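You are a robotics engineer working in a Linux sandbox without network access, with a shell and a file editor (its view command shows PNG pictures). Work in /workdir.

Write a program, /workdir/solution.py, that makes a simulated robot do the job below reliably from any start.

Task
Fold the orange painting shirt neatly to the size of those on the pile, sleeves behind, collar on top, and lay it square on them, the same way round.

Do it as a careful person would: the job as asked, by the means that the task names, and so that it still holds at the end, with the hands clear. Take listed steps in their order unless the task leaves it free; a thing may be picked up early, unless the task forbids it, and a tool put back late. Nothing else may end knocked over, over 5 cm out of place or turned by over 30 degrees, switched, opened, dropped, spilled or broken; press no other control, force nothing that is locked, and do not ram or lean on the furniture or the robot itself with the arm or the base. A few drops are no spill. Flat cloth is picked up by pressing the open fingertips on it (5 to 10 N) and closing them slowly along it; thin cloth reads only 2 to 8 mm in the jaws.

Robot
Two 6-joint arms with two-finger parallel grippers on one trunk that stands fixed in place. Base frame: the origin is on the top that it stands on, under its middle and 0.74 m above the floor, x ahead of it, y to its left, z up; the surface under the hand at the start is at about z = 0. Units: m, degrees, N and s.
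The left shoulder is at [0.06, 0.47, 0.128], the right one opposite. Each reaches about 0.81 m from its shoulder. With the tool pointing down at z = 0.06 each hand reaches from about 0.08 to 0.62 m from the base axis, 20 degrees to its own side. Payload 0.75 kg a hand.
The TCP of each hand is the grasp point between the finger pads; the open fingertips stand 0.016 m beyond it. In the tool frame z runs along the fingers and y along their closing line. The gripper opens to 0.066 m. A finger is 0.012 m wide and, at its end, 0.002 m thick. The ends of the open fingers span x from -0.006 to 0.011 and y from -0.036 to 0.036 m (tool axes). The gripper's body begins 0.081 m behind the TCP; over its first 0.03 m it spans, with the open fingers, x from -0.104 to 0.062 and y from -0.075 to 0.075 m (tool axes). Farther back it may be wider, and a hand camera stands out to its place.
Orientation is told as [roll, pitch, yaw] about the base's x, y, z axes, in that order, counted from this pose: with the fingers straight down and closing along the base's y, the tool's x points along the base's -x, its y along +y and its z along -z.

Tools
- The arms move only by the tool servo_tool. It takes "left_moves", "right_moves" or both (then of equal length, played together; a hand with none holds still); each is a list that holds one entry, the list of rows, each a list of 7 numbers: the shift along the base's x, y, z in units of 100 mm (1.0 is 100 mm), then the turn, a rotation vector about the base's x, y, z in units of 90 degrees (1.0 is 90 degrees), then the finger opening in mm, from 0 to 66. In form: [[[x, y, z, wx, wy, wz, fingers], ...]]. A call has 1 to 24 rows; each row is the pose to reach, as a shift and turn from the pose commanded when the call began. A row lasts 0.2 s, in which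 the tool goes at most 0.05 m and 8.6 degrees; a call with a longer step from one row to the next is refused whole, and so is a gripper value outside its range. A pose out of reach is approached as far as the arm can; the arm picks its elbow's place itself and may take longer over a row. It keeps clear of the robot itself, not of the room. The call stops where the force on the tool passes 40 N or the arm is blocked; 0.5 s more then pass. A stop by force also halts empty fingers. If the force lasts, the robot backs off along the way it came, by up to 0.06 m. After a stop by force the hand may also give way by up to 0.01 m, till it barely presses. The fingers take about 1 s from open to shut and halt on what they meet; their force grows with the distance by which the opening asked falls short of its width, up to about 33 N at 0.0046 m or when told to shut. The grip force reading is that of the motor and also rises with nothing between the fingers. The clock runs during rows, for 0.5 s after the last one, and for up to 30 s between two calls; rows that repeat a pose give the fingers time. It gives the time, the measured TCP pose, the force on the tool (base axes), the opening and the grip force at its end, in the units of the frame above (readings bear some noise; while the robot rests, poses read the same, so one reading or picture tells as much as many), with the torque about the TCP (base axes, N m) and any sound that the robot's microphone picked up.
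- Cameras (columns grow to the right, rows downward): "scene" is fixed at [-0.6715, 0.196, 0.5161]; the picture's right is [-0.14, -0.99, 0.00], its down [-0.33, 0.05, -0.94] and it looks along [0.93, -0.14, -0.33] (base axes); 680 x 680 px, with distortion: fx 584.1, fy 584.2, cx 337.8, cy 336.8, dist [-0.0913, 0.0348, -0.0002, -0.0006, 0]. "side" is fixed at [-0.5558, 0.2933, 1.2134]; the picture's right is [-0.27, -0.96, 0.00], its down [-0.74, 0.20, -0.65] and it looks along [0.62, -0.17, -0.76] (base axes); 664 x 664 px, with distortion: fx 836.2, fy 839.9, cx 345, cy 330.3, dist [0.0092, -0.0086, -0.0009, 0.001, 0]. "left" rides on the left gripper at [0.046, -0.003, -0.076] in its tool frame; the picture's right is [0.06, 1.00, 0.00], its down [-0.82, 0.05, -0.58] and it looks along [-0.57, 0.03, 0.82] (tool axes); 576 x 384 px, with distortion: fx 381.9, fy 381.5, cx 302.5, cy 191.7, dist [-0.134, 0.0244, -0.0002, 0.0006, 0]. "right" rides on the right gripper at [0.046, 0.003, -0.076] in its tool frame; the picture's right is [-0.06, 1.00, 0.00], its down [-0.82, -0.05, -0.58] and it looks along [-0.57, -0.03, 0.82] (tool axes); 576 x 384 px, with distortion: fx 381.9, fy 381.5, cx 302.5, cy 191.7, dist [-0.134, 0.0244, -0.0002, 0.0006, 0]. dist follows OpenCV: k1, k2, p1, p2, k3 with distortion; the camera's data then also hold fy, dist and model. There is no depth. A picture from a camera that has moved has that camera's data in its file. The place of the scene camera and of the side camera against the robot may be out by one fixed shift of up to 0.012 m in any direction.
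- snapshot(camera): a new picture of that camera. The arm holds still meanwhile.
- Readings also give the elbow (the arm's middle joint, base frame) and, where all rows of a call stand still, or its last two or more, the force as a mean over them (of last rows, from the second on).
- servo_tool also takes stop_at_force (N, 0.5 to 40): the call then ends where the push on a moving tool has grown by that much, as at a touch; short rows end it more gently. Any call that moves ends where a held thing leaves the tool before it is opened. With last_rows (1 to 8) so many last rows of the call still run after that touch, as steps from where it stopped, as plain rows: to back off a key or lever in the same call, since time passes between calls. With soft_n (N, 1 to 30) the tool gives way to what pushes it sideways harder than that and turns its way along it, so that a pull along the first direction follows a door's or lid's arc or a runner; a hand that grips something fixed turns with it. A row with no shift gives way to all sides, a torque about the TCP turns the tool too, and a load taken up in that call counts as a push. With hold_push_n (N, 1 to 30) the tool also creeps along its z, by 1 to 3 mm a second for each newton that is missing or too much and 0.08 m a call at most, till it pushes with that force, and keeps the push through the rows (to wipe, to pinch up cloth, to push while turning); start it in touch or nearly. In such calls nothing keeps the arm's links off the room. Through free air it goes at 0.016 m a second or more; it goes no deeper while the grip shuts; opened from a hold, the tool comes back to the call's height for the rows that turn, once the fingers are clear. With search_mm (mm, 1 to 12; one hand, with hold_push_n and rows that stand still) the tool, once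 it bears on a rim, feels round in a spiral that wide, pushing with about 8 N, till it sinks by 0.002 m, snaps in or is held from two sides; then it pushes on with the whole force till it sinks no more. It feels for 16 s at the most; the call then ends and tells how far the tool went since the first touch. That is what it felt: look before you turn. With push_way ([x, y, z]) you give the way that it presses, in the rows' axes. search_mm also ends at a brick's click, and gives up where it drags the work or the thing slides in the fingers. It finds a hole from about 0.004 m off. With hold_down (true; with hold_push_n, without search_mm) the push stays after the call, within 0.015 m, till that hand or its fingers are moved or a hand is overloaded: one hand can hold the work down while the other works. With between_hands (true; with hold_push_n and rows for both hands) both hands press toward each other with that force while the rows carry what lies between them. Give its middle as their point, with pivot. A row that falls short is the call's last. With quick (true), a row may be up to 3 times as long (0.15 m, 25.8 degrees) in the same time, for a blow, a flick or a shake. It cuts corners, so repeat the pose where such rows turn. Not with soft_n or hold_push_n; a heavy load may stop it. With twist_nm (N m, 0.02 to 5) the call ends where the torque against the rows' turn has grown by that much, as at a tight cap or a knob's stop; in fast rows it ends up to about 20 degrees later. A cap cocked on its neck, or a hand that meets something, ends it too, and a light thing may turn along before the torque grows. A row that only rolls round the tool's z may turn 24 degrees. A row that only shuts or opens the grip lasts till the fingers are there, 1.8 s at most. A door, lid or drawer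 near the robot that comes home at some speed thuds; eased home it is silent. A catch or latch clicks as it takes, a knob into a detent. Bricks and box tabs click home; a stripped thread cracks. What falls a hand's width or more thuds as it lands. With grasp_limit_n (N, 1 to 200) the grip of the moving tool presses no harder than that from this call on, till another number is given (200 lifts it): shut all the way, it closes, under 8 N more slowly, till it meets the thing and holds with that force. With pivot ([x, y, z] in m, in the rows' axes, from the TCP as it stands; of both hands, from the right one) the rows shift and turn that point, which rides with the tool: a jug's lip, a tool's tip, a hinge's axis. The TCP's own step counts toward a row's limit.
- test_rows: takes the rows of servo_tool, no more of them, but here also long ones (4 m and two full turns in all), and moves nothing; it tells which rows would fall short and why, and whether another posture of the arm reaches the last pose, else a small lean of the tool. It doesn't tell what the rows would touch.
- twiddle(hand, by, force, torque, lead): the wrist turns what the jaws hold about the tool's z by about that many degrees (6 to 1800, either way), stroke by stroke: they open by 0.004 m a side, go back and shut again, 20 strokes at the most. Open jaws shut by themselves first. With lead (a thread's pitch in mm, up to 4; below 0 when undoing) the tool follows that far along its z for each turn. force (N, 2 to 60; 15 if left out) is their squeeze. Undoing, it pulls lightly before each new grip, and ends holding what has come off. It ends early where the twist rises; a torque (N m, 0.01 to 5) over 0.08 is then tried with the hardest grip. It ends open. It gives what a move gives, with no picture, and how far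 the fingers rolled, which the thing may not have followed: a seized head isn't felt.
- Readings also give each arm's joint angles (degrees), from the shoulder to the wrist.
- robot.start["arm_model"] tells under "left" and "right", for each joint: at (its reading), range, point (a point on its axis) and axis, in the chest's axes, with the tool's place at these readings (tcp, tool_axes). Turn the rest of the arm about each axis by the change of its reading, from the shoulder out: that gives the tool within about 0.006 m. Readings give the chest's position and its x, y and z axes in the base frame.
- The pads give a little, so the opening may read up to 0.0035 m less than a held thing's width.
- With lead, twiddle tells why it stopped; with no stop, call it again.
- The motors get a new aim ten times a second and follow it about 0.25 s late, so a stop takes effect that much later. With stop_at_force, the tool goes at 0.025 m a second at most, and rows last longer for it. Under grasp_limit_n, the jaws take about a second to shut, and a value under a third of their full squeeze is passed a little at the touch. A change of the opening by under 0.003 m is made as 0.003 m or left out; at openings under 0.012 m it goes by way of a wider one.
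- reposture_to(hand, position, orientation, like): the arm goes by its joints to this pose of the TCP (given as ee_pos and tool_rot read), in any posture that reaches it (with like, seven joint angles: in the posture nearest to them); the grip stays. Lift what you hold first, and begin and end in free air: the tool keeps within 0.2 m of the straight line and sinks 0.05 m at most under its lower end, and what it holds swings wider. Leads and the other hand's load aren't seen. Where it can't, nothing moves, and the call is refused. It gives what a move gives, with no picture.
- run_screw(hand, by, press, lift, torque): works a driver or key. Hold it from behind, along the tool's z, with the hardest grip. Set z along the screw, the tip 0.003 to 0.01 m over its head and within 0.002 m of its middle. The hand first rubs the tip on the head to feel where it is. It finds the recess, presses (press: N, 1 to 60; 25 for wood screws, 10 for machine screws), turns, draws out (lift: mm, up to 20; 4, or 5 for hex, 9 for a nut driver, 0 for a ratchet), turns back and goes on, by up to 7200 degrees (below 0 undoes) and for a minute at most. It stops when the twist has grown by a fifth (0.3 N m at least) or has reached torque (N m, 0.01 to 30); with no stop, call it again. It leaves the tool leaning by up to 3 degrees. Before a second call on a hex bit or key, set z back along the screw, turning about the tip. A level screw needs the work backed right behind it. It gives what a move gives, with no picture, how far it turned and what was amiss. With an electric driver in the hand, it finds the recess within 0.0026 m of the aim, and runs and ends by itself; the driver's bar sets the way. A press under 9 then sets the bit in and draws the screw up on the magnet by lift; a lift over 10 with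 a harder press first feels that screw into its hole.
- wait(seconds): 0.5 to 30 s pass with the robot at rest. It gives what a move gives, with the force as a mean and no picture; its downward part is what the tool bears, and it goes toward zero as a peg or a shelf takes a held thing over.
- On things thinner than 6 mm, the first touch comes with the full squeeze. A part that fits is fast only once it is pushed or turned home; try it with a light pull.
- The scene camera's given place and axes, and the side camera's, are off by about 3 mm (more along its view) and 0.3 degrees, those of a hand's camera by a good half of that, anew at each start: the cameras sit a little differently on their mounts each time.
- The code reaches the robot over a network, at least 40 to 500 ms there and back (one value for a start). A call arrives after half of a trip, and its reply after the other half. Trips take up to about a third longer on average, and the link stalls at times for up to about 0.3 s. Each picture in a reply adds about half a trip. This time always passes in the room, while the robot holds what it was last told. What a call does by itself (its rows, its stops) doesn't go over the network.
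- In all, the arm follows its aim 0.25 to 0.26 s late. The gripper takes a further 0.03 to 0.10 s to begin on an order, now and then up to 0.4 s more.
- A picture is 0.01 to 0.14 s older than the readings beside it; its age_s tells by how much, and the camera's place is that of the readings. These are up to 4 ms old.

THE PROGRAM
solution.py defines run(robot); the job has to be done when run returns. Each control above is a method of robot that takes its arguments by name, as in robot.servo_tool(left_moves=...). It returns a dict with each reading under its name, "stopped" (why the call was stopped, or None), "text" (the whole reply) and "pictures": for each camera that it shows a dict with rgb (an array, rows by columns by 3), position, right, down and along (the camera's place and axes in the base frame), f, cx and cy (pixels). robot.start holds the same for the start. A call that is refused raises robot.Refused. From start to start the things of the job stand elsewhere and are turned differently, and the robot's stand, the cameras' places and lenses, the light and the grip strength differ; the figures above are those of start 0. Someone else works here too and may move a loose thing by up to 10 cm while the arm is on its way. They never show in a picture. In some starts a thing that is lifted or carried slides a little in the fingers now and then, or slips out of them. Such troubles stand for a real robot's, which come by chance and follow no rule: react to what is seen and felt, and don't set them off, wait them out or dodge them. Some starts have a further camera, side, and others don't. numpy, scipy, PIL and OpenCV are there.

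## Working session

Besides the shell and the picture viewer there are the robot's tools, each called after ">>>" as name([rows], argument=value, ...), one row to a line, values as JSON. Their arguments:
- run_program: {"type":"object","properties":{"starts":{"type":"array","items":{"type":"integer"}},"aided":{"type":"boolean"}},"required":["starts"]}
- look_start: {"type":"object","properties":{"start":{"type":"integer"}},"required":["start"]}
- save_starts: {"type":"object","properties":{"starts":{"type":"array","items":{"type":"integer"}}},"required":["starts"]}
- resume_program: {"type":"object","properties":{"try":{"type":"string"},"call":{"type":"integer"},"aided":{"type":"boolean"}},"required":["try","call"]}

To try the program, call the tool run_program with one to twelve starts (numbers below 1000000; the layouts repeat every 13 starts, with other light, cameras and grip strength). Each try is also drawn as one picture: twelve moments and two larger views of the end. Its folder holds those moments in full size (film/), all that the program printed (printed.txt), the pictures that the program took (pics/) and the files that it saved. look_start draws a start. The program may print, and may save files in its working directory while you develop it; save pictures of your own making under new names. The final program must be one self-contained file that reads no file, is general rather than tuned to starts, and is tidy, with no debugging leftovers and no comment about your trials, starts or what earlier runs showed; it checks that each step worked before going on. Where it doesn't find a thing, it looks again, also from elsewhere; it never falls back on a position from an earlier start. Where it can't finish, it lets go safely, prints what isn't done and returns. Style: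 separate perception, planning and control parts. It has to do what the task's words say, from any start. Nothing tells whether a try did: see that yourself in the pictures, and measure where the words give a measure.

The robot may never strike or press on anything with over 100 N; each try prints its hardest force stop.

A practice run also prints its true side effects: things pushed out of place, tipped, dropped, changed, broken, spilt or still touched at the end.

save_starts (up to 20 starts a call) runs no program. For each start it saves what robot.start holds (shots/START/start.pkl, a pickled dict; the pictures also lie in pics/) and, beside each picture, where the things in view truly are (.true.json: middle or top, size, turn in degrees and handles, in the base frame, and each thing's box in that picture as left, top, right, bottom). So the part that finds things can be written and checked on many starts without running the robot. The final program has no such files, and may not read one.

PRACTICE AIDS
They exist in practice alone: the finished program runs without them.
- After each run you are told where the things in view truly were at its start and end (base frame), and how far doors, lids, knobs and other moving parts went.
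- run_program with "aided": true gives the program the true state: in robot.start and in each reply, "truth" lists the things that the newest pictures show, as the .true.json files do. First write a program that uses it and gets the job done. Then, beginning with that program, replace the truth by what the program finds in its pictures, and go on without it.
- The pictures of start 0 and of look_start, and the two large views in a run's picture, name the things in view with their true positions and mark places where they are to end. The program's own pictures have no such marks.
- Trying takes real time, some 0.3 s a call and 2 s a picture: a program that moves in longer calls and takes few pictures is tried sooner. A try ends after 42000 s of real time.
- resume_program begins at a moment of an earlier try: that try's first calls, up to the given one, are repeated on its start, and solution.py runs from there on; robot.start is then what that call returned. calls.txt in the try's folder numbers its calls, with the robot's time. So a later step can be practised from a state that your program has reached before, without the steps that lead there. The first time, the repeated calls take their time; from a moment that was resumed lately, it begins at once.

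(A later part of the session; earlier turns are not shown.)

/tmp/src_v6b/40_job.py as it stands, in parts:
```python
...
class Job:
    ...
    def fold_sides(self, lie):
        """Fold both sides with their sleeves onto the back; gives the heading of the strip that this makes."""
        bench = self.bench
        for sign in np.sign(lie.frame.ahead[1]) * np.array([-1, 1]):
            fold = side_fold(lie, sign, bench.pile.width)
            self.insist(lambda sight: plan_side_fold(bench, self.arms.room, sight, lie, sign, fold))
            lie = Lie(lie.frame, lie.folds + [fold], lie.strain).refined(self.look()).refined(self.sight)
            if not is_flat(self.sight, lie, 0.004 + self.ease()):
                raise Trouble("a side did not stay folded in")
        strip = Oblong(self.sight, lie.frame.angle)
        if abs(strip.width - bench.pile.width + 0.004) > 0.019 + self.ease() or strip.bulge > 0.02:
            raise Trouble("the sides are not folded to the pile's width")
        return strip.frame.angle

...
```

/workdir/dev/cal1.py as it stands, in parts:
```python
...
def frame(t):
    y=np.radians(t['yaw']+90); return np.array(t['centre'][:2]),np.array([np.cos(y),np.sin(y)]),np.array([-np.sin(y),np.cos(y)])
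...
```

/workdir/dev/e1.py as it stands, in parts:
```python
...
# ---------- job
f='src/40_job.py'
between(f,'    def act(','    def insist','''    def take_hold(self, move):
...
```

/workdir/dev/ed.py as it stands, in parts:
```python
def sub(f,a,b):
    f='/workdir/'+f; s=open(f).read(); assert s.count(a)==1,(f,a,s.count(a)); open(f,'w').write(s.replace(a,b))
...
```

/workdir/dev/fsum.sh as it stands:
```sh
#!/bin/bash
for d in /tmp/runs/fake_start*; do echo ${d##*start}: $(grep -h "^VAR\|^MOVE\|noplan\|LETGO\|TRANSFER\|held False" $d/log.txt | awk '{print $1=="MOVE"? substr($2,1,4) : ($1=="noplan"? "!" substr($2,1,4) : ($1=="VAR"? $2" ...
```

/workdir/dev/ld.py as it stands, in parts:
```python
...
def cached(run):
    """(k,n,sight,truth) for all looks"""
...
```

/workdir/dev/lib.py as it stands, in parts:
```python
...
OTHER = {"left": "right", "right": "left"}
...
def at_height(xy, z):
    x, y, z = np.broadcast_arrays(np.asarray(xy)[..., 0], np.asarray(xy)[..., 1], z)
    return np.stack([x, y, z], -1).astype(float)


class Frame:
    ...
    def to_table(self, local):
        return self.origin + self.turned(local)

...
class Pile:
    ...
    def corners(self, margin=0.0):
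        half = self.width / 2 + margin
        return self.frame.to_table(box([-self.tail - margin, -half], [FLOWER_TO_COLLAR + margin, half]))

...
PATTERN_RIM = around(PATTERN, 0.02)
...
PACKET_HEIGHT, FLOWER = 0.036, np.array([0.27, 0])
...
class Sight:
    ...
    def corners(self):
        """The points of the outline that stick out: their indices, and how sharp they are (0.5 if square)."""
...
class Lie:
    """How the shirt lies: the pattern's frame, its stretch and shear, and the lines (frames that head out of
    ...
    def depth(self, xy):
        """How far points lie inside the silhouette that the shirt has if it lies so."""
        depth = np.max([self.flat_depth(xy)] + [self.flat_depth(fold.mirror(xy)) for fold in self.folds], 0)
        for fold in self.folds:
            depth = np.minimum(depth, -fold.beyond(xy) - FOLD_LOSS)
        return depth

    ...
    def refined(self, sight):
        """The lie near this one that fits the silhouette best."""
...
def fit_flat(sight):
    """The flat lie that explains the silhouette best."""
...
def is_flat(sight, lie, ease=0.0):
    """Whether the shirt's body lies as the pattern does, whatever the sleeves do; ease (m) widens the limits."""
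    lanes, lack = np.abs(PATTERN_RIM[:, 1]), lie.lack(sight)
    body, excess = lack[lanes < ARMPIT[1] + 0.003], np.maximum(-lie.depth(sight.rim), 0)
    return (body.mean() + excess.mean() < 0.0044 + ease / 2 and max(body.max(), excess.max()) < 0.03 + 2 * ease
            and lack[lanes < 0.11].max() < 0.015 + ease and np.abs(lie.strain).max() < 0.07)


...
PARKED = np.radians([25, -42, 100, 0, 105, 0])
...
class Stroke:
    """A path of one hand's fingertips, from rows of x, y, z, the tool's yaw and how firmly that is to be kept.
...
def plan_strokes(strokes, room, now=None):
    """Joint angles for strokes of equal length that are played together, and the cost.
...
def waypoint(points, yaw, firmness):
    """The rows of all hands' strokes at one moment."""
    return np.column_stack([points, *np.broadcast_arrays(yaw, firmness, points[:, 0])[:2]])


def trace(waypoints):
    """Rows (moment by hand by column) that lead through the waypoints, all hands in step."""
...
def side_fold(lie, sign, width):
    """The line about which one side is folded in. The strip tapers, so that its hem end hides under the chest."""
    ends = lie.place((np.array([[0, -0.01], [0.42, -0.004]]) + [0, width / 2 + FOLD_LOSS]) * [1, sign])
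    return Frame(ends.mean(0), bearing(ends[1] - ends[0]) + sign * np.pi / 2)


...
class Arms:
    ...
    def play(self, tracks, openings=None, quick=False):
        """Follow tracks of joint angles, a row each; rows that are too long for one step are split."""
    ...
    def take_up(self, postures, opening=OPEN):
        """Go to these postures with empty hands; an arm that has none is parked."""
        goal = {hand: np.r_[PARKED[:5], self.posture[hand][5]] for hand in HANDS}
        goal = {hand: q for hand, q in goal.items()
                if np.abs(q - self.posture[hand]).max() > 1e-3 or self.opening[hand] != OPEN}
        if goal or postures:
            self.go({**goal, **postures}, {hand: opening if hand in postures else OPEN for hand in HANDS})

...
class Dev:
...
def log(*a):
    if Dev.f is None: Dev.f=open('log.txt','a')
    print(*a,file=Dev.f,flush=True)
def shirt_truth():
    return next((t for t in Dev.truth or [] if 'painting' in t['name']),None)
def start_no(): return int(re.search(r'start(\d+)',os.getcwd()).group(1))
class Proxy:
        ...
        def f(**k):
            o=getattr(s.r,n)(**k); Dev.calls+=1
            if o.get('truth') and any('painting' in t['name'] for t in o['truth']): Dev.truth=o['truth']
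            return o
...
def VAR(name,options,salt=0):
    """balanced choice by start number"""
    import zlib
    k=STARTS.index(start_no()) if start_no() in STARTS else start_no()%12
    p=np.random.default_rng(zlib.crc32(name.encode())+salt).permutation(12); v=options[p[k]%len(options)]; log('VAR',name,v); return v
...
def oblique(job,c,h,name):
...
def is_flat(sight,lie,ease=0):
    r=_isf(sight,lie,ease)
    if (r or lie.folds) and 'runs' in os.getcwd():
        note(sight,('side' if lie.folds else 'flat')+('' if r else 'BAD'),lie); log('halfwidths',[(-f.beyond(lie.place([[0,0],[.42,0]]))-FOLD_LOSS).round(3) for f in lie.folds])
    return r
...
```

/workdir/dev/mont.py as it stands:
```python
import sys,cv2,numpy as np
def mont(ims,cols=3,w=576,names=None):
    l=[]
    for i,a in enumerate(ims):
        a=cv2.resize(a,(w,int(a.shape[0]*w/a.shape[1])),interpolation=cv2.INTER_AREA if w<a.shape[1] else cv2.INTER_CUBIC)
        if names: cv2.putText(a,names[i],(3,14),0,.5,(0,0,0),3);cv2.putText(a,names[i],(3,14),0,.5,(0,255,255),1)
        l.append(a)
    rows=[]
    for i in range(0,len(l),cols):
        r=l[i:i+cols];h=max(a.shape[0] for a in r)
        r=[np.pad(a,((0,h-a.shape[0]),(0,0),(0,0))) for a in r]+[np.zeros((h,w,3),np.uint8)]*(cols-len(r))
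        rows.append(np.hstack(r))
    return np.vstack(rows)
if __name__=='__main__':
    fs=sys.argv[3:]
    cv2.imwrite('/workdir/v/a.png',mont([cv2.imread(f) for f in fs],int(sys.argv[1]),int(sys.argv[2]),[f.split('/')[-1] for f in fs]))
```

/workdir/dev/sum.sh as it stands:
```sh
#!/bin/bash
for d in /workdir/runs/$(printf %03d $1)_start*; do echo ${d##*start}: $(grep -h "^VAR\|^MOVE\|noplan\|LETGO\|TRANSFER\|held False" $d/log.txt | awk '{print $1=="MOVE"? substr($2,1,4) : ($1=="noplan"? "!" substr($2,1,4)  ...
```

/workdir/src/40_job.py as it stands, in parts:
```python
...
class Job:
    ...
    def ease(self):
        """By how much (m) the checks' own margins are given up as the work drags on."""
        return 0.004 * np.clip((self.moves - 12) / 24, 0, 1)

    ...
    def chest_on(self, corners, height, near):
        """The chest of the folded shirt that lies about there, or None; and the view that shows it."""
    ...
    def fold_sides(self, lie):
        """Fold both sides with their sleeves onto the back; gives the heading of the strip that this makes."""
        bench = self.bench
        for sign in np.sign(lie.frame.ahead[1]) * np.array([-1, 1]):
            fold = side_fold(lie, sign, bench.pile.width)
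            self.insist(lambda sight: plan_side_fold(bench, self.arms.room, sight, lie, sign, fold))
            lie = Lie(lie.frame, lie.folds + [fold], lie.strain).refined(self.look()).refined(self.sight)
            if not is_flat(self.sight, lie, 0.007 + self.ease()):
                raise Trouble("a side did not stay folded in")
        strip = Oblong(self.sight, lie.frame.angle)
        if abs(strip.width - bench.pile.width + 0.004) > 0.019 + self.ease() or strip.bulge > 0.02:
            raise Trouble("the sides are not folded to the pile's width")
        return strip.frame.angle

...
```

```bash
cd /workdir/dev && cat > t8.py <<'EOF'
from ld import *
import re,lib
lib.log=lambda *a:None
for run in (17,20):
  L={(k,n):s for k,n,s,t in cached(run) if glob.glob(f'/workdir/runs/{run:03d}_start{k}/m{n:03d}_[fs][li][ad][te]*')}
  lie=None
  for (k,n),s in sorted(L.items()):
    name=glob.glob(f'/workdir/runs/{run:03d}_start{k}/m{n:03d}_[fs][li][ad][te]*')[0].split('_')[-1]
    if name.startswith('flat'): lie=fit_flat(s); signs=list(np.sign(lie.frame.ahead[1])*np.array([-1,1])); continue
    fold=side_fold(lie,signs.pop(0),s.bench.pile.width)
    lie=Lie(lie.frame,lie.folds+[fold],lie.strain).refined(s).refined(s)
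    lanes,lack=np.abs(PATTERN_RIM[:,1]),lie.lack(s); body,ex=lack[lanes<.16],np.maximum(-lie.depth(s.rim),0)
    print(run,k,n,name,is_flat(s,lie,.004),f'{(body.mean()+ex.mean())*1e3:.1f} {body.max()*1e3:.0f} {ex.max()*1e3:.0f} {lack[lanes<.11].max()*1e3:.0f}',lie.strain.round(2))
EOF
time ./py t8.py
```

```text
17 27 143 side.jpg True 1.6 11 5 11 [-0.03  0.    0.04]
17 27 153 side.jpg True 1.7 13 5 13 [-0.02 -0.    0.  ]
17 27 273 side.jpg True 1.4 14 3 3 [-0.01  0.    0.04]
17 27 283 side.jpg True 1.2 17 5 17 [-0.01  0.    0.01]
17 29 115 side.jpg True 1.3 9 4 5 [-0.02  0.    0.01]
17 29 127 side.jpg True 0.9 3 4 3 [-0.01  0.    0.  ]
17 30 117 side.jpg True 1.1 12 5 6 [-0.02 -0.    0.02]
17 30 127 side.jpg True 1.1 11 4 11 [-0.01  0.    0.01]
17 33 125 side.jpg True 1.7 8 8 8 [-0.02 -0.01  0.02]
17 33 135 side.jpg True 1.3 7 5 7 [-0.02  0.    0.  ]
17 33 222 side.jpg True 2.3 8 4 8 [-0.02 -0.    0.01]
17 33 232 side.jpg True 1.4 7 4 7 [-0.02 -0.   -0.01]
17 35 197 side.jpg True 1.4 16 5 3 [-0.02 -0.    0.03]
17 35 207 side.jpg True 1.0 12 4 12 [-0.01  0.   -0.  ]
17 36 185 side.jpg True 1.3 11 5 3 [-0.02  0.    0.02]
17 36 195 side.jpg True 0.8 6 4 6 [-0.02  0.   -0.  ]
17 38 99 sideBAD.jpg True 1.8 17 5 17 [-0.02  0.    0.01]
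17 38 129 side.jpg True 1.5 9 6 9 [-0.01  0.    0.02]
17 38 141 side.jpg True 1.0 9 4 9 [-0.01 -0.   -0.  ]
20 39 235 side.jpg True 2.1 17 6 17 [-0.02 -0.    0.06]
20 39 245 side.jpg True 1.0 14 5 14 [-0.02 -0.   -0.  ]
20 41 113 side.jpg True 1.6 15 5 3 [-0.02  0.    0.01]
20 41 123 side.jpg True 0.9 4 3 4 [-0.01 -0.    0.  ]
20 42 115 side.jpg True 1.5 7 3 7 [-0.02 -0.    0.04]
20 42 125 side.jpg True 1.1 5 3 5 [-0.02 -0.    0.01]
20 42 260 side.jpg True 1.6 16 5 5 [-0.02 -0.    0.01]
20 42 270 side.jpg True 0.9 6 4 6 [-0.01 -0.    0.  ]
20 45 129 sideBAD.jpg True 2.8 19 9 18 [-0.01  0.   -0.02]
20 45 159 side.jpg True 2.0 14 5 13 [-0.01  0.   -0.03]
20 45 169 side.jpg True 1.3 11 4 11 [-0.01 -0.   -0.01]
20 46 189 side.jpg True 1.0 6 4 6 [-0.01 -0.    0.03]
20 46 199 side.jpg True 1.0 6 5 6 [-0.   -0.    0.01]
20 48 101 side.jpg True 0.9 3 6 3 [-0.02 -0.    0.04]
20 48 113 side.jpg True 0.5 3 5 2 [-0.01 -0.    0.01]
20 49 201 side.jpg True 1.4 6 4 6 [-0.02 -0.01  0.02]
20 49 213 side.jpg True 0.9 7 3 7 [-0.02  0.    0.01]
20 50 125 side.jpg True 1.2 3 5 3 [-0.01  0.   -0.01]
20 50 137 side.jpg True 0.9 3 4 3 [-0.01 -0.   -0.  ]
real	1m19.157s
user	1m11.101s
sys	0m7.884s
```

```bash
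cd /workdir/dev && cat > e2.py <<'EOF'
from ed import *
sub('src/40_job.py','is_flat(self.sight, lie, 0.004 + self.ease())','is_flat(self.sight, lie, 0.007 + self.ease())')
EOF
./py e2.py; cat > x8.py <<'EOF'
LIMIT=10000
STARTS=[52,53,54,55,56,57,58,59,61,62,63,64]
_stack=Job.stack
def pat(self):
    arms,pile,h=self.arms,self.bench.pile,self.bench.stacker; f=pile.frame
    P=[]
    for lane in (-.045,.045):
        for z in (.07,.03,.012,.012,.012,.03,.07): P.append(at_height(f.to_table([-pile.tail+.028,lane]),pile.height+z))
    st=Stroke(h,trace([waypoint(np.array([p]),f.angle,1) for p in P])[:,0]); tr,_=plan_strokes({h:st},arms.room,{OTHER[h]:PARKED})
    arms.take_up({h:tr[h][0]},45); arms.play({h:tr[h][1:]}); log('PATTED')
    self.chest_on(pile.corners(),pile.height+PACKET_HEIGHT,pile.frame.origin)
def stack(self,*a):
    _stack(self,*a); pile=self.bench.pile; log('STACKED',shirt_truth())
    try:
        oblique(self,pile.corners().mean(0),pile.height+.02,'ob')
        if start_no()%2 and time.time()-Dev.t0<LIMIT:
            pat(self); log('AFTERPAT',shirt_truth()); oblique(self,pile.corners().mean(0),pile.height+.02,'obp')
    except Trouble as e: log('dev trouble',e)
Job.stack=stack
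_run2=run
def run(robot):
    global SHOULDER_LANE
    SHOULDER_LANE=VAR('lane',[.06,.068])
    _run2(robot)
EOF
./build.sh dev/x8.py && rm -rf /tmp/runs/fake_start* && LIMIT=100 ./fakeall.sh 5 11 && ./fsum.sh 0 && grep -h "^PATTED\|^AFTERPAT\|dev trouble" /tmp/runs/fake_start*/log.txt
```

```text
built
The shirt lies on the pile.;11 ok 44;The shirt lies on the pile.;5 ok 44;
11: lane=0.06 draw draw stre spre spre side side towi !half half refo refo carr
5: lane=0.06 draw draw stre spre spre side side towi !half half refo refo carr
PATTED
AFTERPAT None
PATTED
AFTERPAT None
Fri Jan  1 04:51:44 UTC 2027
```

>>> run_program(starts=[52,53,54,55,56,57,58,59,61,62,63,64], aided=true)

```text
start 52: the program ran to its end; ended at 867 s after 359 calls; force stops 0; side effects: none; picture: runs/021_start52/film.png
truly, at the start (base frame, m): orange painting shirt middle [0.197, 0.194, 0.028], its own corners (two of the hem, then the upper outer ends) [[0.133, 0.184, 0.002], [0.195, 0.116, 0.002], [0.234, 0.104, 0.001], [0.123, 0.25, 0.001]], the middle of its top edge [0.297, 0.217, 0.002], 20% lying open; folded orange shirt middle [0.241, -0.158, 0.031], turned -83.0 degrees; folded orange shirt middle [0.253, -0.148, 0.01], turned -86.0 degrees
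truly, at the end (base frame, m): orange painting shirt middle [0.29, 0.239, 0.017], its own corners (two of the hem, then the upper outer ends) [[0.3, 0.312, 0.002], [0.29, 0.269, 0.005], [0.17, 0.009, 0.008], [0.354, 0.413, 0.001]], the middle of its top edge [0.214, 0.251, 0.007], 35% lying open; folded orange shirt middle [0.241, -0.158, 0.031], turned -83.0 degrees; folded orange shirt middle [0.253, -0.148, 0.01], turned -86.0 degrees
dev time limit

start 53: the program ran to its end; ended at 604 s after 251 calls; force stops 0; side effects: none; picture: runs/021_start53/film.png
truly, at the start (base frame, m): orange painting shirt middle [0.127, 0.1, 0.028], its own corners (two of the hem, then the upper outer ends) [[0.069, 0.13, 0.002], [0.08, 0.039, 0.002], [0.105, 0.006, 0.001], [0.1, 0.189, 0.001]], the middle of its top edge [0.221, 0.06, 0.002], 21% lying open; folded orange shirt middle [0.136, -0.265, 0.031], turned -100.0 degrees; folded orange shirt middle [0.145, -0.267, 0.01], turned -103.0 degrees
truly, at the end (base frame, m): orange painting shirt middle [0.112, -0.25, 0.055], its own corners (two of the hem, then the upper outer ends) [[0.232, -0.227, 0.049], [0.2, -0.289, 0.047], [0.079, -0.231, 0.046], [0.085, -0.281, 0.062]], the middle of its top edge [0.227, -0.252, 0.043], 27% lying open; folded orange shirt middle [0.136, -0.265, 0.031], turned -100.0 degrees; folded orange shirt middle [0.145, -0.267, 0.01], turned -103.0 degrees
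The shirt lies on the pile.

start 54: the program ran to its end; ended at 368 s after 169 calls; force stops 0; side effects: none; picture: runs/021_start54/film.png
truly, at the start (base frame, m): orange painting shirt middle [0.191, -0.222, 0.028], its own corners (two of the hem, then the upper outer ends) [[0.256, -0.231, 0.002], [0.216, -0.148, 0.002], [0.182, -0.126, 0.001], [0.246, -0.297, 0.001]], the middle of its top edge [0.09, -0.215, 0.002], 21% lying open; orange paint pot middle [0.349, 0.74, 0.024], turned -90.0 degrees; folded orange shirt middle [0.21, 0.25, 0.031], turned 77.0 degrees; black paint pot middle [0.275, 0.74, 0.024], turned -90.0 degrees; folded orange shirt middle [0.2, 0.25, 0.01], turned 74.0 degrees; blue paint pot middle [0.201, 0.74, 0.024], turned -90.0 degrees; purple paint pot middle [0.386, 0.81, 0.024], turned -90.0 degrees; teal paint pot middle [0.312, 0.81, 0.024], turned -90.0 degrees
truly, at the end (base frame, m): orange painting shirt middle [0.225, 0.243, 0.056], its own corners (two of the hem, then the upper outer ends) [[0.133, 0.25, 0.049], [0.147, 0.279, 0.05], [0.201, 0.202, 0.055], [0.282, 0.259, 0.053]], the middle of its top edge [0.109, 0.265, 0.043], 25% lying open; folded orange shirt middle [0.21, 0.25, 0.031], turned 77.0 degrees; folded orange shirt middle [0.2, 0.25, 0.01], turned 74.0 degrees
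The shirt lies on the pile.

start 55: the program ran to its end; ended at 898 s after 413 calls; force stops 0; side effects: none; picture: runs/021_start55/film.png
truly, at the start (base frame, m): orange painting shirt middle [0.189, 0.07, 0.028], its own corners (two of the hem, then the upper outer ends) [[0.124, 0.071, 0.002], [0.173, -0.006, 0.002], [0.21, -0.025, 0.001], [0.126, 0.138, 0.001]], the middle of its top edge [0.291, 0.074, 0.002], 20% lying open; folded orange shirt middle [0.29, -0.299, 0.031], turned -64.0 degrees; folded orange shirt middle [0.297, -0.294, 0.01], turned -66.0 degrees; green paint pot middle [0.273, -0.84, 0.024], turned 90.0 degrees
truly, at the end (base frame, m): orange painting shirt middle [0.277, 0.206, 0.014], its own corners (two of the hem, then the upper outer ends) [[0.21, 0.122, 0.002], [0.184, -0.036, 0.015], [0.352, 0.245, 0.023], [0.422, 0.364, 0.001]], the middle of its top edge [0.329, 0.35, 0.026], 45% lying open; folded orange shirt middle [0.29, -0.299, 0.031], turned -64.0 degrees; folded orange shirt middle [0.297, -0.294, 0.01], turned -66.0 degrees
dev time limit

start 56: the program ran to its end; ended at 842 s after 387 calls; force stops 0; side effects: none; picture: runs/021_start56/film.png
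truly, at the start (base frame, m): orange painting shirt middle [0.222, 0.113, 0.028], its own corners (two of the hem, then the upper outer ends) [[0.169, 0.152, 0.002], [0.166, 0.06, 0.002], [0.186, 0.024, 0.001], [0.209, 0.206, 0.001]], the middle of its top edge [0.309, 0.06, 0.002], 20% lying open; folded orange shirt middle [0.28, -0.243, 0.031], turned -118.0 degrees; folded orange shirt middle [0.289, -0.24, 0.01], turned -120.0 degrees; green paint pot middle [0.273, -0.84, 0.024], turned 90.0 degrees
truly, at the end (base frame, m): orange painting shirt middle [0.225, 0.32, 0.014], its own corners (two of the hem, then the upper outer ends) [[0.282, 0.323, 0.022], [0.322, 0.507, 0.005], [0.195, 0.223, 0.011], [0.289, 0.211, 0.001]], the middle of its top edge [0.132, 0.205, 0.002], 37% lying open; folded orange shirt middle [0.28, -0.243, 0.031], turned -118.0 degrees; folded orange shirt middle [0.289, -0.24, 0.01], turned -120.0 degrees
dev time limit

start 57: the program ran to its end; ended at 907 s after 368 calls; force stops 0; side effects: none; picture: runs/021_start57/film.png
truly, at the start (base frame, m): orange painting shirt middle [0.203, -0.112, 0.028], its own corners (two of the hem, then the upper outer ends) [[0.266, -0.129, 0.002], [0.237, -0.042, 0.002], [0.206, -0.015, 0.001], [0.248, -0.194, 0.001]], the middle of its top edge [0.103, -0.092, 0.002], 20% lying open; folded orange shirt middle [0.15, 0.251, 0.031], turned 124.0 degrees; folded orange shirt middle [0.146, 0.245, 0.01], turned 122.0 degrees
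truly, at the end (base frame, m): orange painting shirt middle [0.199, -0.097, 0.006], its own corners (two of the hem, then the upper outer ends) [[0.38, 0.09, 0.005], [0.419, -0.228, 0.0], [0.076, -0.295, 0.02], [0.04, 0.112, 0.017]], the middle of its top edge [0.191, -0.1, 0.006], 73% lying open; folded orange shirt middle [0.155, 0.26, 0.031], turned 124.0 degrees; folded orange shirt middle [0.147, 0.248, 0.01], turned 122.0 degrees
dev time limit

start 58: the program ran to its end; ended at 361 s after 159 calls; force stops 0; side effects: none; picture: runs/021_start58/film.png
truly, at the start (base frame, m): orange painting shirt middle [0.215, -0.261, 0.028], its own corners (two of the hem, then the upper outer ends) [[0.28, -0.268, 0.002], [0.238, -0.187, 0.002], [0.204, -0.165, 0.001], [0.272, -0.335, 0.001]], the middle of its top edge [0.113, -0.256, 0.002], 20% lying open; folded orange shirt middle [0.219, 0.263, 0.031], turned 93.0 degrees; orange paint pot middle [0.349, 0.74, 0.024], turned -90.0 degrees; folded orange shirt middle [0.208, 0.257, 0.01], turned 90.0 degrees; black paint pot middle [0.275, 0.74, 0.024], turned -90.0 degrees; blue paint pot middle [0.201, 0.74, 0.024], turned -90.0 degrees; purple paint pot middle [0.386, 0.81, 0.024], turned -90.0 degrees; teal paint pot middle [0.312, 0.81, 0.024], turned -90.0 degrees; yellow paint pot middle [0.238, 0.81, 0.024], turned -90.0 degrees
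truly, at the end (base frame, m): orange painting shirt middle [0.232, 0.264, 0.055], its own corners (two of the hem, then the upper outer ends) [[0.13, 0.239, 0.047], [0.143, 0.286, 0.055], [0.233, 0.224, 0.054], [0.24, 0.299, 0.047]], the middle of its top edge [0.116, 0.265, 0.043], 27% lying open; folded orange shirt middle [0.219, 0.263, 0.031], turned 93.0 degrees; folded orange shirt middle [0.208, 0.257, 0.01], turned 90.0 degrees
The shirt lies on the pile.

start 59: the program ran to its end; ended at 405 s after 173 calls; force stops 0; side effects: none; picture: runs/021_start59/film.png
truly, at the start (base frame, m): orange painting shirt middle [0.145, 0.095, 0.028], its own corners (two of the hem, then the upper outer ends) [[0.087, 0.125, 0.002], [0.098, 0.034, 0.002], [0.122, 0.001, 0.001], [0.118, 0.184, 0.001]], the middle of its top edge [0.239, 0.055, 0.002], 21% lying open; folded orange shirt middle [0.192, -0.236, 0.031], turned -80.0 degrees; folded orange shirt middle [0.203, -0.224, 0.01], turned -83.0 degrees
truly, at the end (base frame, m): orange painting shirt middle [0.176, -0.241, 0.057], its own corners (two of the hem, then the upper outer ends) [[0.263, -0.194, 0.045], [0.248, -0.258, 0.051], [0.153, -0.224, 0.047], [0.152, -0.247, 0.054]], the middle of its top edge [0.28, -0.217, 0.043], 27% lying open; folded orange shirt middle [0.192, -0.236, 0.031], turned -80.0 degrees; folded orange shirt middle [0.203, -0.224, 0.01], turned -83.0 degrees
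The shirt lies on the pile.

start 61: the program ran to its end; ended at 992 s after 459 calls; force stops 0; side effects: none; picture: runs/021_start61/film.png
truly, at the start (base frame, m): orange painting shirt middle [0.199, 0.123, 0.028], its own corners (two of the hem, then the upper outer ends) [[0.135, 0.138, 0.002], [0.168, 0.052, 0.002], [0.199, 0.026, 0.001], [0.151, 0.203, 0.001]], the middle of its top edge [0.3, 0.106, 0.002], 21% lying open; folded orange shirt middle [0.279, -0.297, 0.031], turned -108.0 degrees; folded orange shirt middle [0.288, -0.296, 0.01], turned -110.0 degrees; green paint pot middle [0.273, -0.84, 0.024], turned 90.0 degrees
truly, at the end (base frame, m): orange painting shirt middle [0.424, 0.302, 0.007], its own corners (two of the hem, then the upper outer ends) [[0.34, 0.27, 0.002], [0.474, 0.033, 0.002], [0.195, 0.242, 0.008], [0.601, 0.51, 0.012]], the middle of its top edge [0.349, 0.455, 0.002], 69% lying open; folded orange shirt middle [0.279, -0.297, 0.031], turned -108.0 degrees; folded orange shirt middle [0.288, -0.296, 0.01], turned -110.0 degrees
dev time limit

start 62: the program ran to its end; ended at 571 s after 305 calls; force stops 0; side effects: none; picture: runs/021_start62/film.png
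truly, at the start (base frame, m): orange painting shirt middle [0.189, 0.184, 0.028], its own corners (two of the hem, then the upper outer ends) [[0.124, 0.181, 0.002], [0.179, 0.107, 0.002], [0.216, 0.091, 0.001], [0.121, 0.248, 0.001]], the middle of its top edge [0.291, 0.196, 0.002], 20% lying open; folded orange shirt middle [0.213, -0.253, 0.031], turned -62.0 degrees; folded orange shirt middle [0.22, -0.248, 0.01], turned -65.0 degrees
truly, at the end (base frame, m): orange painting shirt middle [0.198, -0.256, 0.056], its own corners (two of the hem, then the upper outer ends) [[0.273, -0.184, 0.049], [0.287, -0.233, 0.052], [0.207, -0.279, 0.049], [0.216, -0.29, 0.061]], the middle of its top edge [0.3, -0.207, 0.043], 26% lying open; folded orange shirt middle [0.213, -0.253, 0.031], turned -62.0 degrees; folded orange shirt middle [0.22, -0.248, 0.01], turned -65.0 degrees
The shirt lies on the pile.

start 63: the program ran to its end; ended at 850 s after 370 calls; force stops 0; side effects: none; picture: runs/021_start63/film.png
truly, at the start (base frame, m): orange painting shirt middle [0.194, -0.232, 0.028], its own corners (two of the hem, then the upper outer ends) [[0.259, -0.242, 0.002], [0.22, -0.159, 0.002], [0.186, -0.136, 0.001], [0.248, -0.308, 0.001]], the middle of its top edge [0.093, -0.224, 0.002], 20% lying open; orange paint pot middle [0.349, 0.74, 0.024], turned -90.0 degrees; black paint pot middle [0.275, 0.74, 0.024], turned -90.0 degrees; blue paint pot middle [0.201, 0.74, 0.024], turned -90.0 degrees; teal paint pot middle [0.312, 0.81, 0.024], turned -90.0 degrees; folded orange shirt middle [0.154, 0.21, 0.031], turned 77.0 degrees; folded orange shirt middle [0.145, 0.211, 0.01], turned 74.0 degrees; yellow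 paint pot middle [0.238, 0.81, 0.024], turned -90.0 degrees; green paint pot middle [0.127, 0.74, 0.024], turned -90.0 degrees; red paint pot middle [0.164, 0.81, 0.024], turned -90.0 degrees
truly, at the end (base frame, m): orange painting shirt middle [0.29, -0.127, 0.003], its own corners (two of the hem, then the upper outer ends) [[0.463, -0.246, -0.067], [0.46, 0.053, 0.0], [0.149, 0.065, 0.009], [0.219, -0.369, 0.018]], the middle of its top edge [0.278, -0.118, 0.01], 67% lying open; folded orange shirt middle [0.155, 0.222, 0.031], turned 78.0 degrees; folded orange shirt middle [0.145, 0.222, 0.01], turned 75.0 degrees
dev time limit

start 64: the program ran to its end; ended at 865 s after 350 calls; force stops 0; side effects: none; picture: runs/021_start64/film.png
truly, at the start (base frame, m): orange painting shirt middle [0.223, -0.184, 0.028], its own corners (two of the hem, then the upper outer ends) [[0.285, -0.204, 0.002], [0.26, -0.115, 0.002], [0.23, -0.087, 0.001], [0.264, -0.267, 0.001]], the middle of its top edge [0.124, -0.159, 0.002], 20% lying open; orange paint pot middle [0.299, 0.79, 0.024], turned -90.0 degrees; folded orange shirt middle [0.099, 0.221, 0.031], turned 119.0 degrees; folded orange shirt middle [0.093, 0.216, 0.01], turned 116.0 degrees
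truly, at the end (base frame, m): orange painting shirt middle [0.253, -0.012, 0.018], its own corners (two of the hem, then the upper outer ends) [[0.295, 0.074, 0.007], [0.396, 0.013, 0.002], [0.241, -0.036, 0.012], [0.204, 0.031, 0.032]], the middle of its top edge [0.292, 0.09, 0.016], 26% lying open
dev time limit
```

```bash
cd /workdir/dev && ./sum.sh 21 900; cd ../runs; for d in 021_start*; do echo == $d; grep -h "^HEM\|^PACKET\|^TOP" $d/log.txt | cut -c1-260; done
```

```text
52: lane=0.068 draw draw stre spre !spre spre spre side side towi !half half refo carr [ the shirt does not lie square on the pile] clea draw draw stre draw draw stre spre [ a move was cut short (it fell short)] spre [ a move was cut short (it fell short)] draw stre draw
53: lane=0.06 draw draw stre [ a move was cut short (stopped in row 11 (right hand): the held thing ] draw draw stre draw stre spre MISS spre spre side side towi !half half carr
54: lane=0.06 draw draw stre spre spre side side towi !half half MISS !half half carr
55: lane=0.06 draw draw stre spre [ a move was cut short (it fell short)] spre [ a move was cut short (it fell short)] spre [ a move was cut short (it fell short)] spre [ a move was cut short (it fell short)] spre side side towi !half half MISS !half half MISS !half half [ the cloth slipped out of the fingers] draw draw stre [ a move was cut short (stopped in row 11 (right hand): the held thing ] draw draw stre spre spre spre side side towi !half half carr [ the shirt does not lie square on the pile] clea draw draw
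56: lane=0.068 draw draw stre spre spre MISS spre side MISS side side MISS side towi !half half [ the shirt is not folded like the others] draw draw stre draw stre spre side side towi !half half [ the shirt is not folded like the others] draw draw stre draw stre [ a move was cut short (stopped in row 10 (left hand): the held thing l] draw
57: lane=0.06 draw draw stre spre MISS spre MISS draw stre spre MISS spre MISS draw stre draw stre [ a move was cut short (stopped in row 11 (right hand): the held thing ] draw draw stre spre MISS spre MISS draw stre spre MISS draw stre draw stre spre draw stre
58: lane=0.068 draw draw stre spre spre side side towi !half half carr
59: lane=0.068 draw draw stre spre spre side side towi !half half carr
61: lane=0.06 draw draw stre spre spre spre MISS side side towi !half half MISS !half half MISS !half half MISS [ the fingers got no hold on the cloth] draw draw stre spre spre MISS spre spre spre draw stre spre [ a move was cut short (stopped in row 12 (right hand): the held thing ] spre [ a move was cut short (it fell short)] spre [ a move was cut short (it fell short)] spre [ a move was cut short (it fell short)] spre [ a move was cut short (it fell short)] draw [ a move was cut short (stopped in row 10 (left hand): the held thing l] draw stre [ a move was cut short (stopped in row 11 (right hand): the held thing ] draw draw stre
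62: lane=0.068 draw draw stre draw stre spre spre spre spre side side towi half carr
63: lane=0.068 draw draw stre spre spre side side [ a move was cut short (it fell short)] MISS side [ a move was cut short (it fell short)] MISS side towi half [ the shirt is not folded like the others] draw draw draw draw stre draw stre spre side side [ a move was cut short (it fell short)] MISS side [ a move was cut short (it fell short)] MISS side [ a move was cut short (it fell short)] MISS [ the fingers got no hold on the cloth] draw stre draw stre spre MISS
64: lane=0.06 draw draw stre spre draw stre MISS stre draw draw stre draw stre draw stre [ a move was cut short (stopped in row 11 (left hand): the held thing l] draw draw stre draw [ a move was cut short (stopped in row 11 (right hand): the held thing ] draw stre spre spre side side towi half [ the shirt is not folded like the others]
== 021_start52
HEM [ 0.0258 -0.0027] -2.8 true [ 0.0363 -0.039   0.0439  0.0419]
PACKET True False [0.258 0.194] -87.0 L 0.210 W 0.190 bulge 0.003 tips [ 0.209  0.06   0.211 -0.032] widths [0.183 0.195 0.182] flower [ 0.0402 -0.0061] ang 1.8 skew 0.001 stray 0.001 gap 0.035 [ 0.1888  0.0378  0.1876 -0.0423]
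HEM None true [ 0.1133 -0.0392  0.0377 -0.0101]
PACKET True False [0.254 0.166] -83.7 L 0.210 W 0.193 bulge 0.003 tips [ 0.2099  0.045   0.2103 -0.059 ] widths [0.184 0.195 0.183] flower [ 0.0401 -0.0077] ang 0.2 skew -0.026 stray 0.002 gap 0.010 [ 0.1925  0.0321  0.1744 -0.0132]
TOP overhang 0.022 shift [-0.003   0.0164] turn -2.8 gaps 0.022
== 021_start53
HEM [ 0.0267 -0.0001] -2.8 true [ 0.0222 -0.0463  0.0377  0.0216]
PACKET True True [0.189 0.12 ] -87.3 L 0.218 W 0.187 bulge 0.003 tips [ 0.217  0.054  0.219 -0.034] widths [0.189 0.187 0.179] flower [ 0.0448 -0.005 ] ang 3.1 skew 0.004 stray 0.005 gap 0.070 [ 0.2014  0.0473  0.1871 -0.0221]
TOP overhang 0.01 shift [-0.0043  0.0086] turn -0.6 gaps 0.012
== 021_start54
HEM [ 0.0183 -0.0004] -1.4 true [ 0.0249 -0.0157  0.0399  0.014 ]
PACKET True True [ 0.181 -0.124] 81.4 L 0.218 W 0.181 bulge 0.004 tips [ 0.212  0.02   0.224 -0.044] widths [0.185 0.18  0.169] flower [0.0544 0.0046] ang 4.7 skew 0.007 stray 0.008 gap 0.056 [ 0.1837  0.0174  0.174  -0.0124]
TOP overhang 0.008 shift [-0.0048 -0.0053] turn 0.3 gaps 0.011
== 021_start55
HEM [ 0.0159 -0.0043] 1.0 true [ 0.0294 -0.0474  0.0201  0.0234]
PACKET True True [0.212 0.075] -85.2 L 0.216 W 0.194 bulge 0.003 tips [ 0.218  0.032  0.213 -0.052] widths [0.198 0.192 0.186] flower [0.0437 0.0006] ang 0.8 skew -0.009 stray 0.005 gap 0.058 [ 0.176   0.0433  0.1831 -0.0276]
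TOP overhang 0.038 shift [0.0054 0.0116] turn -10.8 gaps 0.032
== 021_start56
HEM None true [0.0541 0.0032 0.0563 0.0493]
PACKET True False [0.194 0.151] -88.4 L 0.251 W 0.185 bulge 0.009 tips [ 0.2398  0.0949  0.2625 -0.0066] widths [0.177 0.189 0.153] flower [0.0853 0.007 ] ang 12.6 skew 0.086 stray 0.015 gap 0.020 [ 0.1604  0.0181  0.1612 -0.024 ]
HEM [0.0399 0.0149] -4.3 true [ 0.0432 -0.014   0.0472  0.0499]
PACKET False False [0.228 0.184] -89.2 L 0.208 W 0.189 bulge 0.001 tips [ 0.205  0.048  0.21  -0.044] widths [0.187 0.187 0.191] flower [ 0.0565 -0.001 ] ang 3.5 skew 0.007 stray 0.019 gap 0.088 [ 0.181   0.0212  0.1811 -0.0399]
== 021_start57
== 021_start58
HEM [ 0.0202 -0.007 ] -0.5 true [ 0.0213 -0.0353  0.0333  0.0145]
PACKET True True [ 0.192 -0.123] 89.0 L 0.218 W 0.191 bulge 0.003 tips [ 0.218  0.026  0.217 -0.054] widths [0.195 0.191 0.177] flower [0.049  0.0027] ang -0.7 skew 0.001 stray 0.002 gap 0.065 [ 0.1971  0.0232  0.1839 -0.0251]
TOP overhang 0.008 shift [ 0.0018 -0.0073] turn -0.7 gaps 0.009
== 021_start59
HEM [0.0283 0.0046] -1.7 true [ 0.0325 -0.0213  0.0425  0.0391]
PACKET True True [0.183 0.151] -89.2 L 0.214 W 0.197 bulge 0.004 tips [ 0.218  0.042  0.209 -0.02 ] widths [0.197 0.201 0.188] flower [ 0.0466 -0.0049] ang -0.4 skew 0.005 stray 0.007 gap 0.064 [ 0.1884  0.026   0.1766 -0.0348]
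TOP overhang 0.014 shift [ 0.0033 -0.0051] turn 4.0 gaps 0.017
== 021_start61
== 021_start62
HEM [0.0267 0.0202] -4.4 true [ 0.0283 -0.0183  0.031   0.0537]
PACKET True True [0.21  0.159] -90.2 L 0.218 W 0.187 bulge 0.002 tips [ 0.221  0.046  0.215 -0.05 ] widths [0.189 0.187 0.181] flower [0.0483 0.0018] ang 2.5 skew 0.011 stray 0.005 gap 0.054 [ 0.1871  0.0392  0.1863 -0.0258]
TOP overhang 0.004 shift [-0.0006 -0.0045] turn -4.4 gaps 0.016
== 021_start63
HEM [0.022 0.01 ] -1.3 true [ 0.0279 -0.0142  0.0352  0.1024]
PACKET False True [ 0.209 -0.173] 91.8 L 0.222 W 0.190 bulge 0.024 tips [ 0.22   0.034  0.223 -0.054] widths [0.189 0.189 0.209] flower [0.0511 0.0084] ang -3.4 skew -0.012 stray 0.005 gap 0.044 [ 0.1832  0.0139  0.1755 -0.1039]
== 021_start64
HEM [0.0072 0.0194] -5.0 true [0.0178 0.0254 0.0351 0.1073]
PACKET False False [ 0.228 -0.082] 64.8 L 0.190 W 0.181 bulge 0.026 tips [ 0.187  0.062  0.193 -0.02 ] widths [0.173 0.184 0.183] flower [0.0246 0.0175] ang 9.3 skew 0.064 stray 0.008 gap 0.074 [ 0.1701  0.0061  0.1579 -0.1113]
```

```bash
cd /workdir/dev && cat pick.py; ./py pick.py 21 6 330 'piled|ob'; grep -h "^STACKED\|^AFTERPAT\|dev trouble" ../runs/021_start*/log.txt | cut -c1-700
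```

```text
import sys,glob,cv2,re,numpy as np
sys.path.insert(0,'/workdir/dev')
from mont import mont
run=int(sys.argv[1]); cols=int(sys.argv[2]); w=int(sys.argv[3]); pat=sys.argv[4]
fs=[f for k in sys.argv[5:] or ['*'] for f in sorted(glob.glob(f'/workdir/runs/{run:03d}_start{k}/m*.jpg')) if re.search(pat,f.split('/')[-1])]
cv2.imwrite('/workdir/v/a.png',mont([cv2.imread(f) for f in fs],cols,w,[f.split('start')[1].replace('/m',':')[:-4] for f in fs])); print(len(fs))
21
STACKED {'name': 'orange painting shirt', 'centre': [0.114, -0.251, 0.057], 'corners': [[0.015, -0.324, 0.064], [0.199, -0.346, 0.043], [0.235, -0.187, 0.066], [0.055, -0.144, 0.055]], 'top_z': 0.083, 'own_corners': [[0.233, -0.228, 0.05], [0.2, -0.289, 0.047], [0.079, -0.232, 0.046], [0.086, -0.282, 0.062]], 'lies_open': 0.26, 'neck': [0.228, -0.252, 0.043]}
AFTERPAT {'name': 'orange painting shirt', 'centre': [0.112, -0.25, 0.055], 'corners': [[0.008, -0.323, 0.052], [0.199, -0.346, 0.043], [0.233, -0.187, 0.068], [0.049, -0.143, 0.049]], 'top_z': 0.081, 'own_corners': [[0.232, -0.227, 0.049], [0.2, -0.289, 0.047], [0.079, -0.231, 0.046], [0.085, -0.281, 0.062]], 'lies_open': 0.27, 'neck': [0.227, -0.252, 0.043]}
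STACKED {'name': 'orange painting shirt', 'centre': [0.225, 0.243, 0.056], 'corners': [[0.315, 0.322, 0.073], [0.124, 0.34, 0.063], [0.117, 0.183, 0.053], [0.296, 0.138, 0.064]], 'top_z': 0.084, 'own_corners': [[0.133, 0.25, 0.049], [0.147, 0.279, 0.05], [0.201, 0.202, 0.055], [0.282, 0.259, 0.053]], 'lies_open': 0.25, 'neck': [0.109, 0.265, 0.043]}
STACKED {'name': 'orange painting shirt', 'centre': [0.232, 0.264, 0.055], 'corners': [[0.327, 0.174, 0.048], [0.309, 0.361, 0.061], [0.121, 0.339, 0.058], [0.138, 0.169, 0.048]], 'top_z': 0.088, 'own_corners': [[0.13, 0.239, 0.047], [0.143, 0.286, 0.055], [0.233, 0.224, 0.054], [0.24, 0.299, 0.047]], 'lies_open': 0.27, 'neck': [0.116, 0.265, 0.043]}
STACKED {'name': 'orange painting shirt', 'centre': [0.177, -0.241, 0.058], 'corners': [[0.075, -0.164, 0.064], [0.121, -0.36, 0.054], [0.294, -0.285, 0.053], [0.261, -0.137, 0.043]], 'top_z': 0.093, 'own_corners': [[0.263, -0.194, 0.045], [0.248, -0.258, 0.051], [0.153, -0.224, 0.047], [0.152, -0.247, 0.054]], 'lies_open': 0.26, 'neck': [0.28, -0.217, 0.043]}
AFTERPAT {'name': 'orange painting shirt', 'centre': [0.176, -0.241, 0.057], 'corners': [[0.071, -0.167, 0.061], [0.117, -0.36, 0.047], [0.294, -0.286, 0.055], [0.261, -0.136, 0.043]], 'top_z': 0.088, 'own_corners': [[0.263, -0.194, 0.045], [0.248, -0.258, 0.051], [0.153, -0.224, 0.047], [0.152, -0.247, 0.054]], 'lies_open': 0.27, 'neck': [0.28, -0.217, 0.043]}
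STACKED {'name': 'orange painting shirt', 'centre': [0.198, -0.256, 0.056], 'corners': [[0.081, -0.211, 0.064], [0.165, -0.381, 0.057], [0.334, -0.281, 0.063], [0.262, -0.134, 0.055]], 'top_z': 0.081, 'own_corners': [[0.273, -0.184, 0.049], [0.287, -0.233, 0.052], [0.207, -0.279, 0.049], [0.216, -0.29, 0.061]], 'lies_open': 0.26, 'neck': [0.3, -0.207, 0.043]}
```

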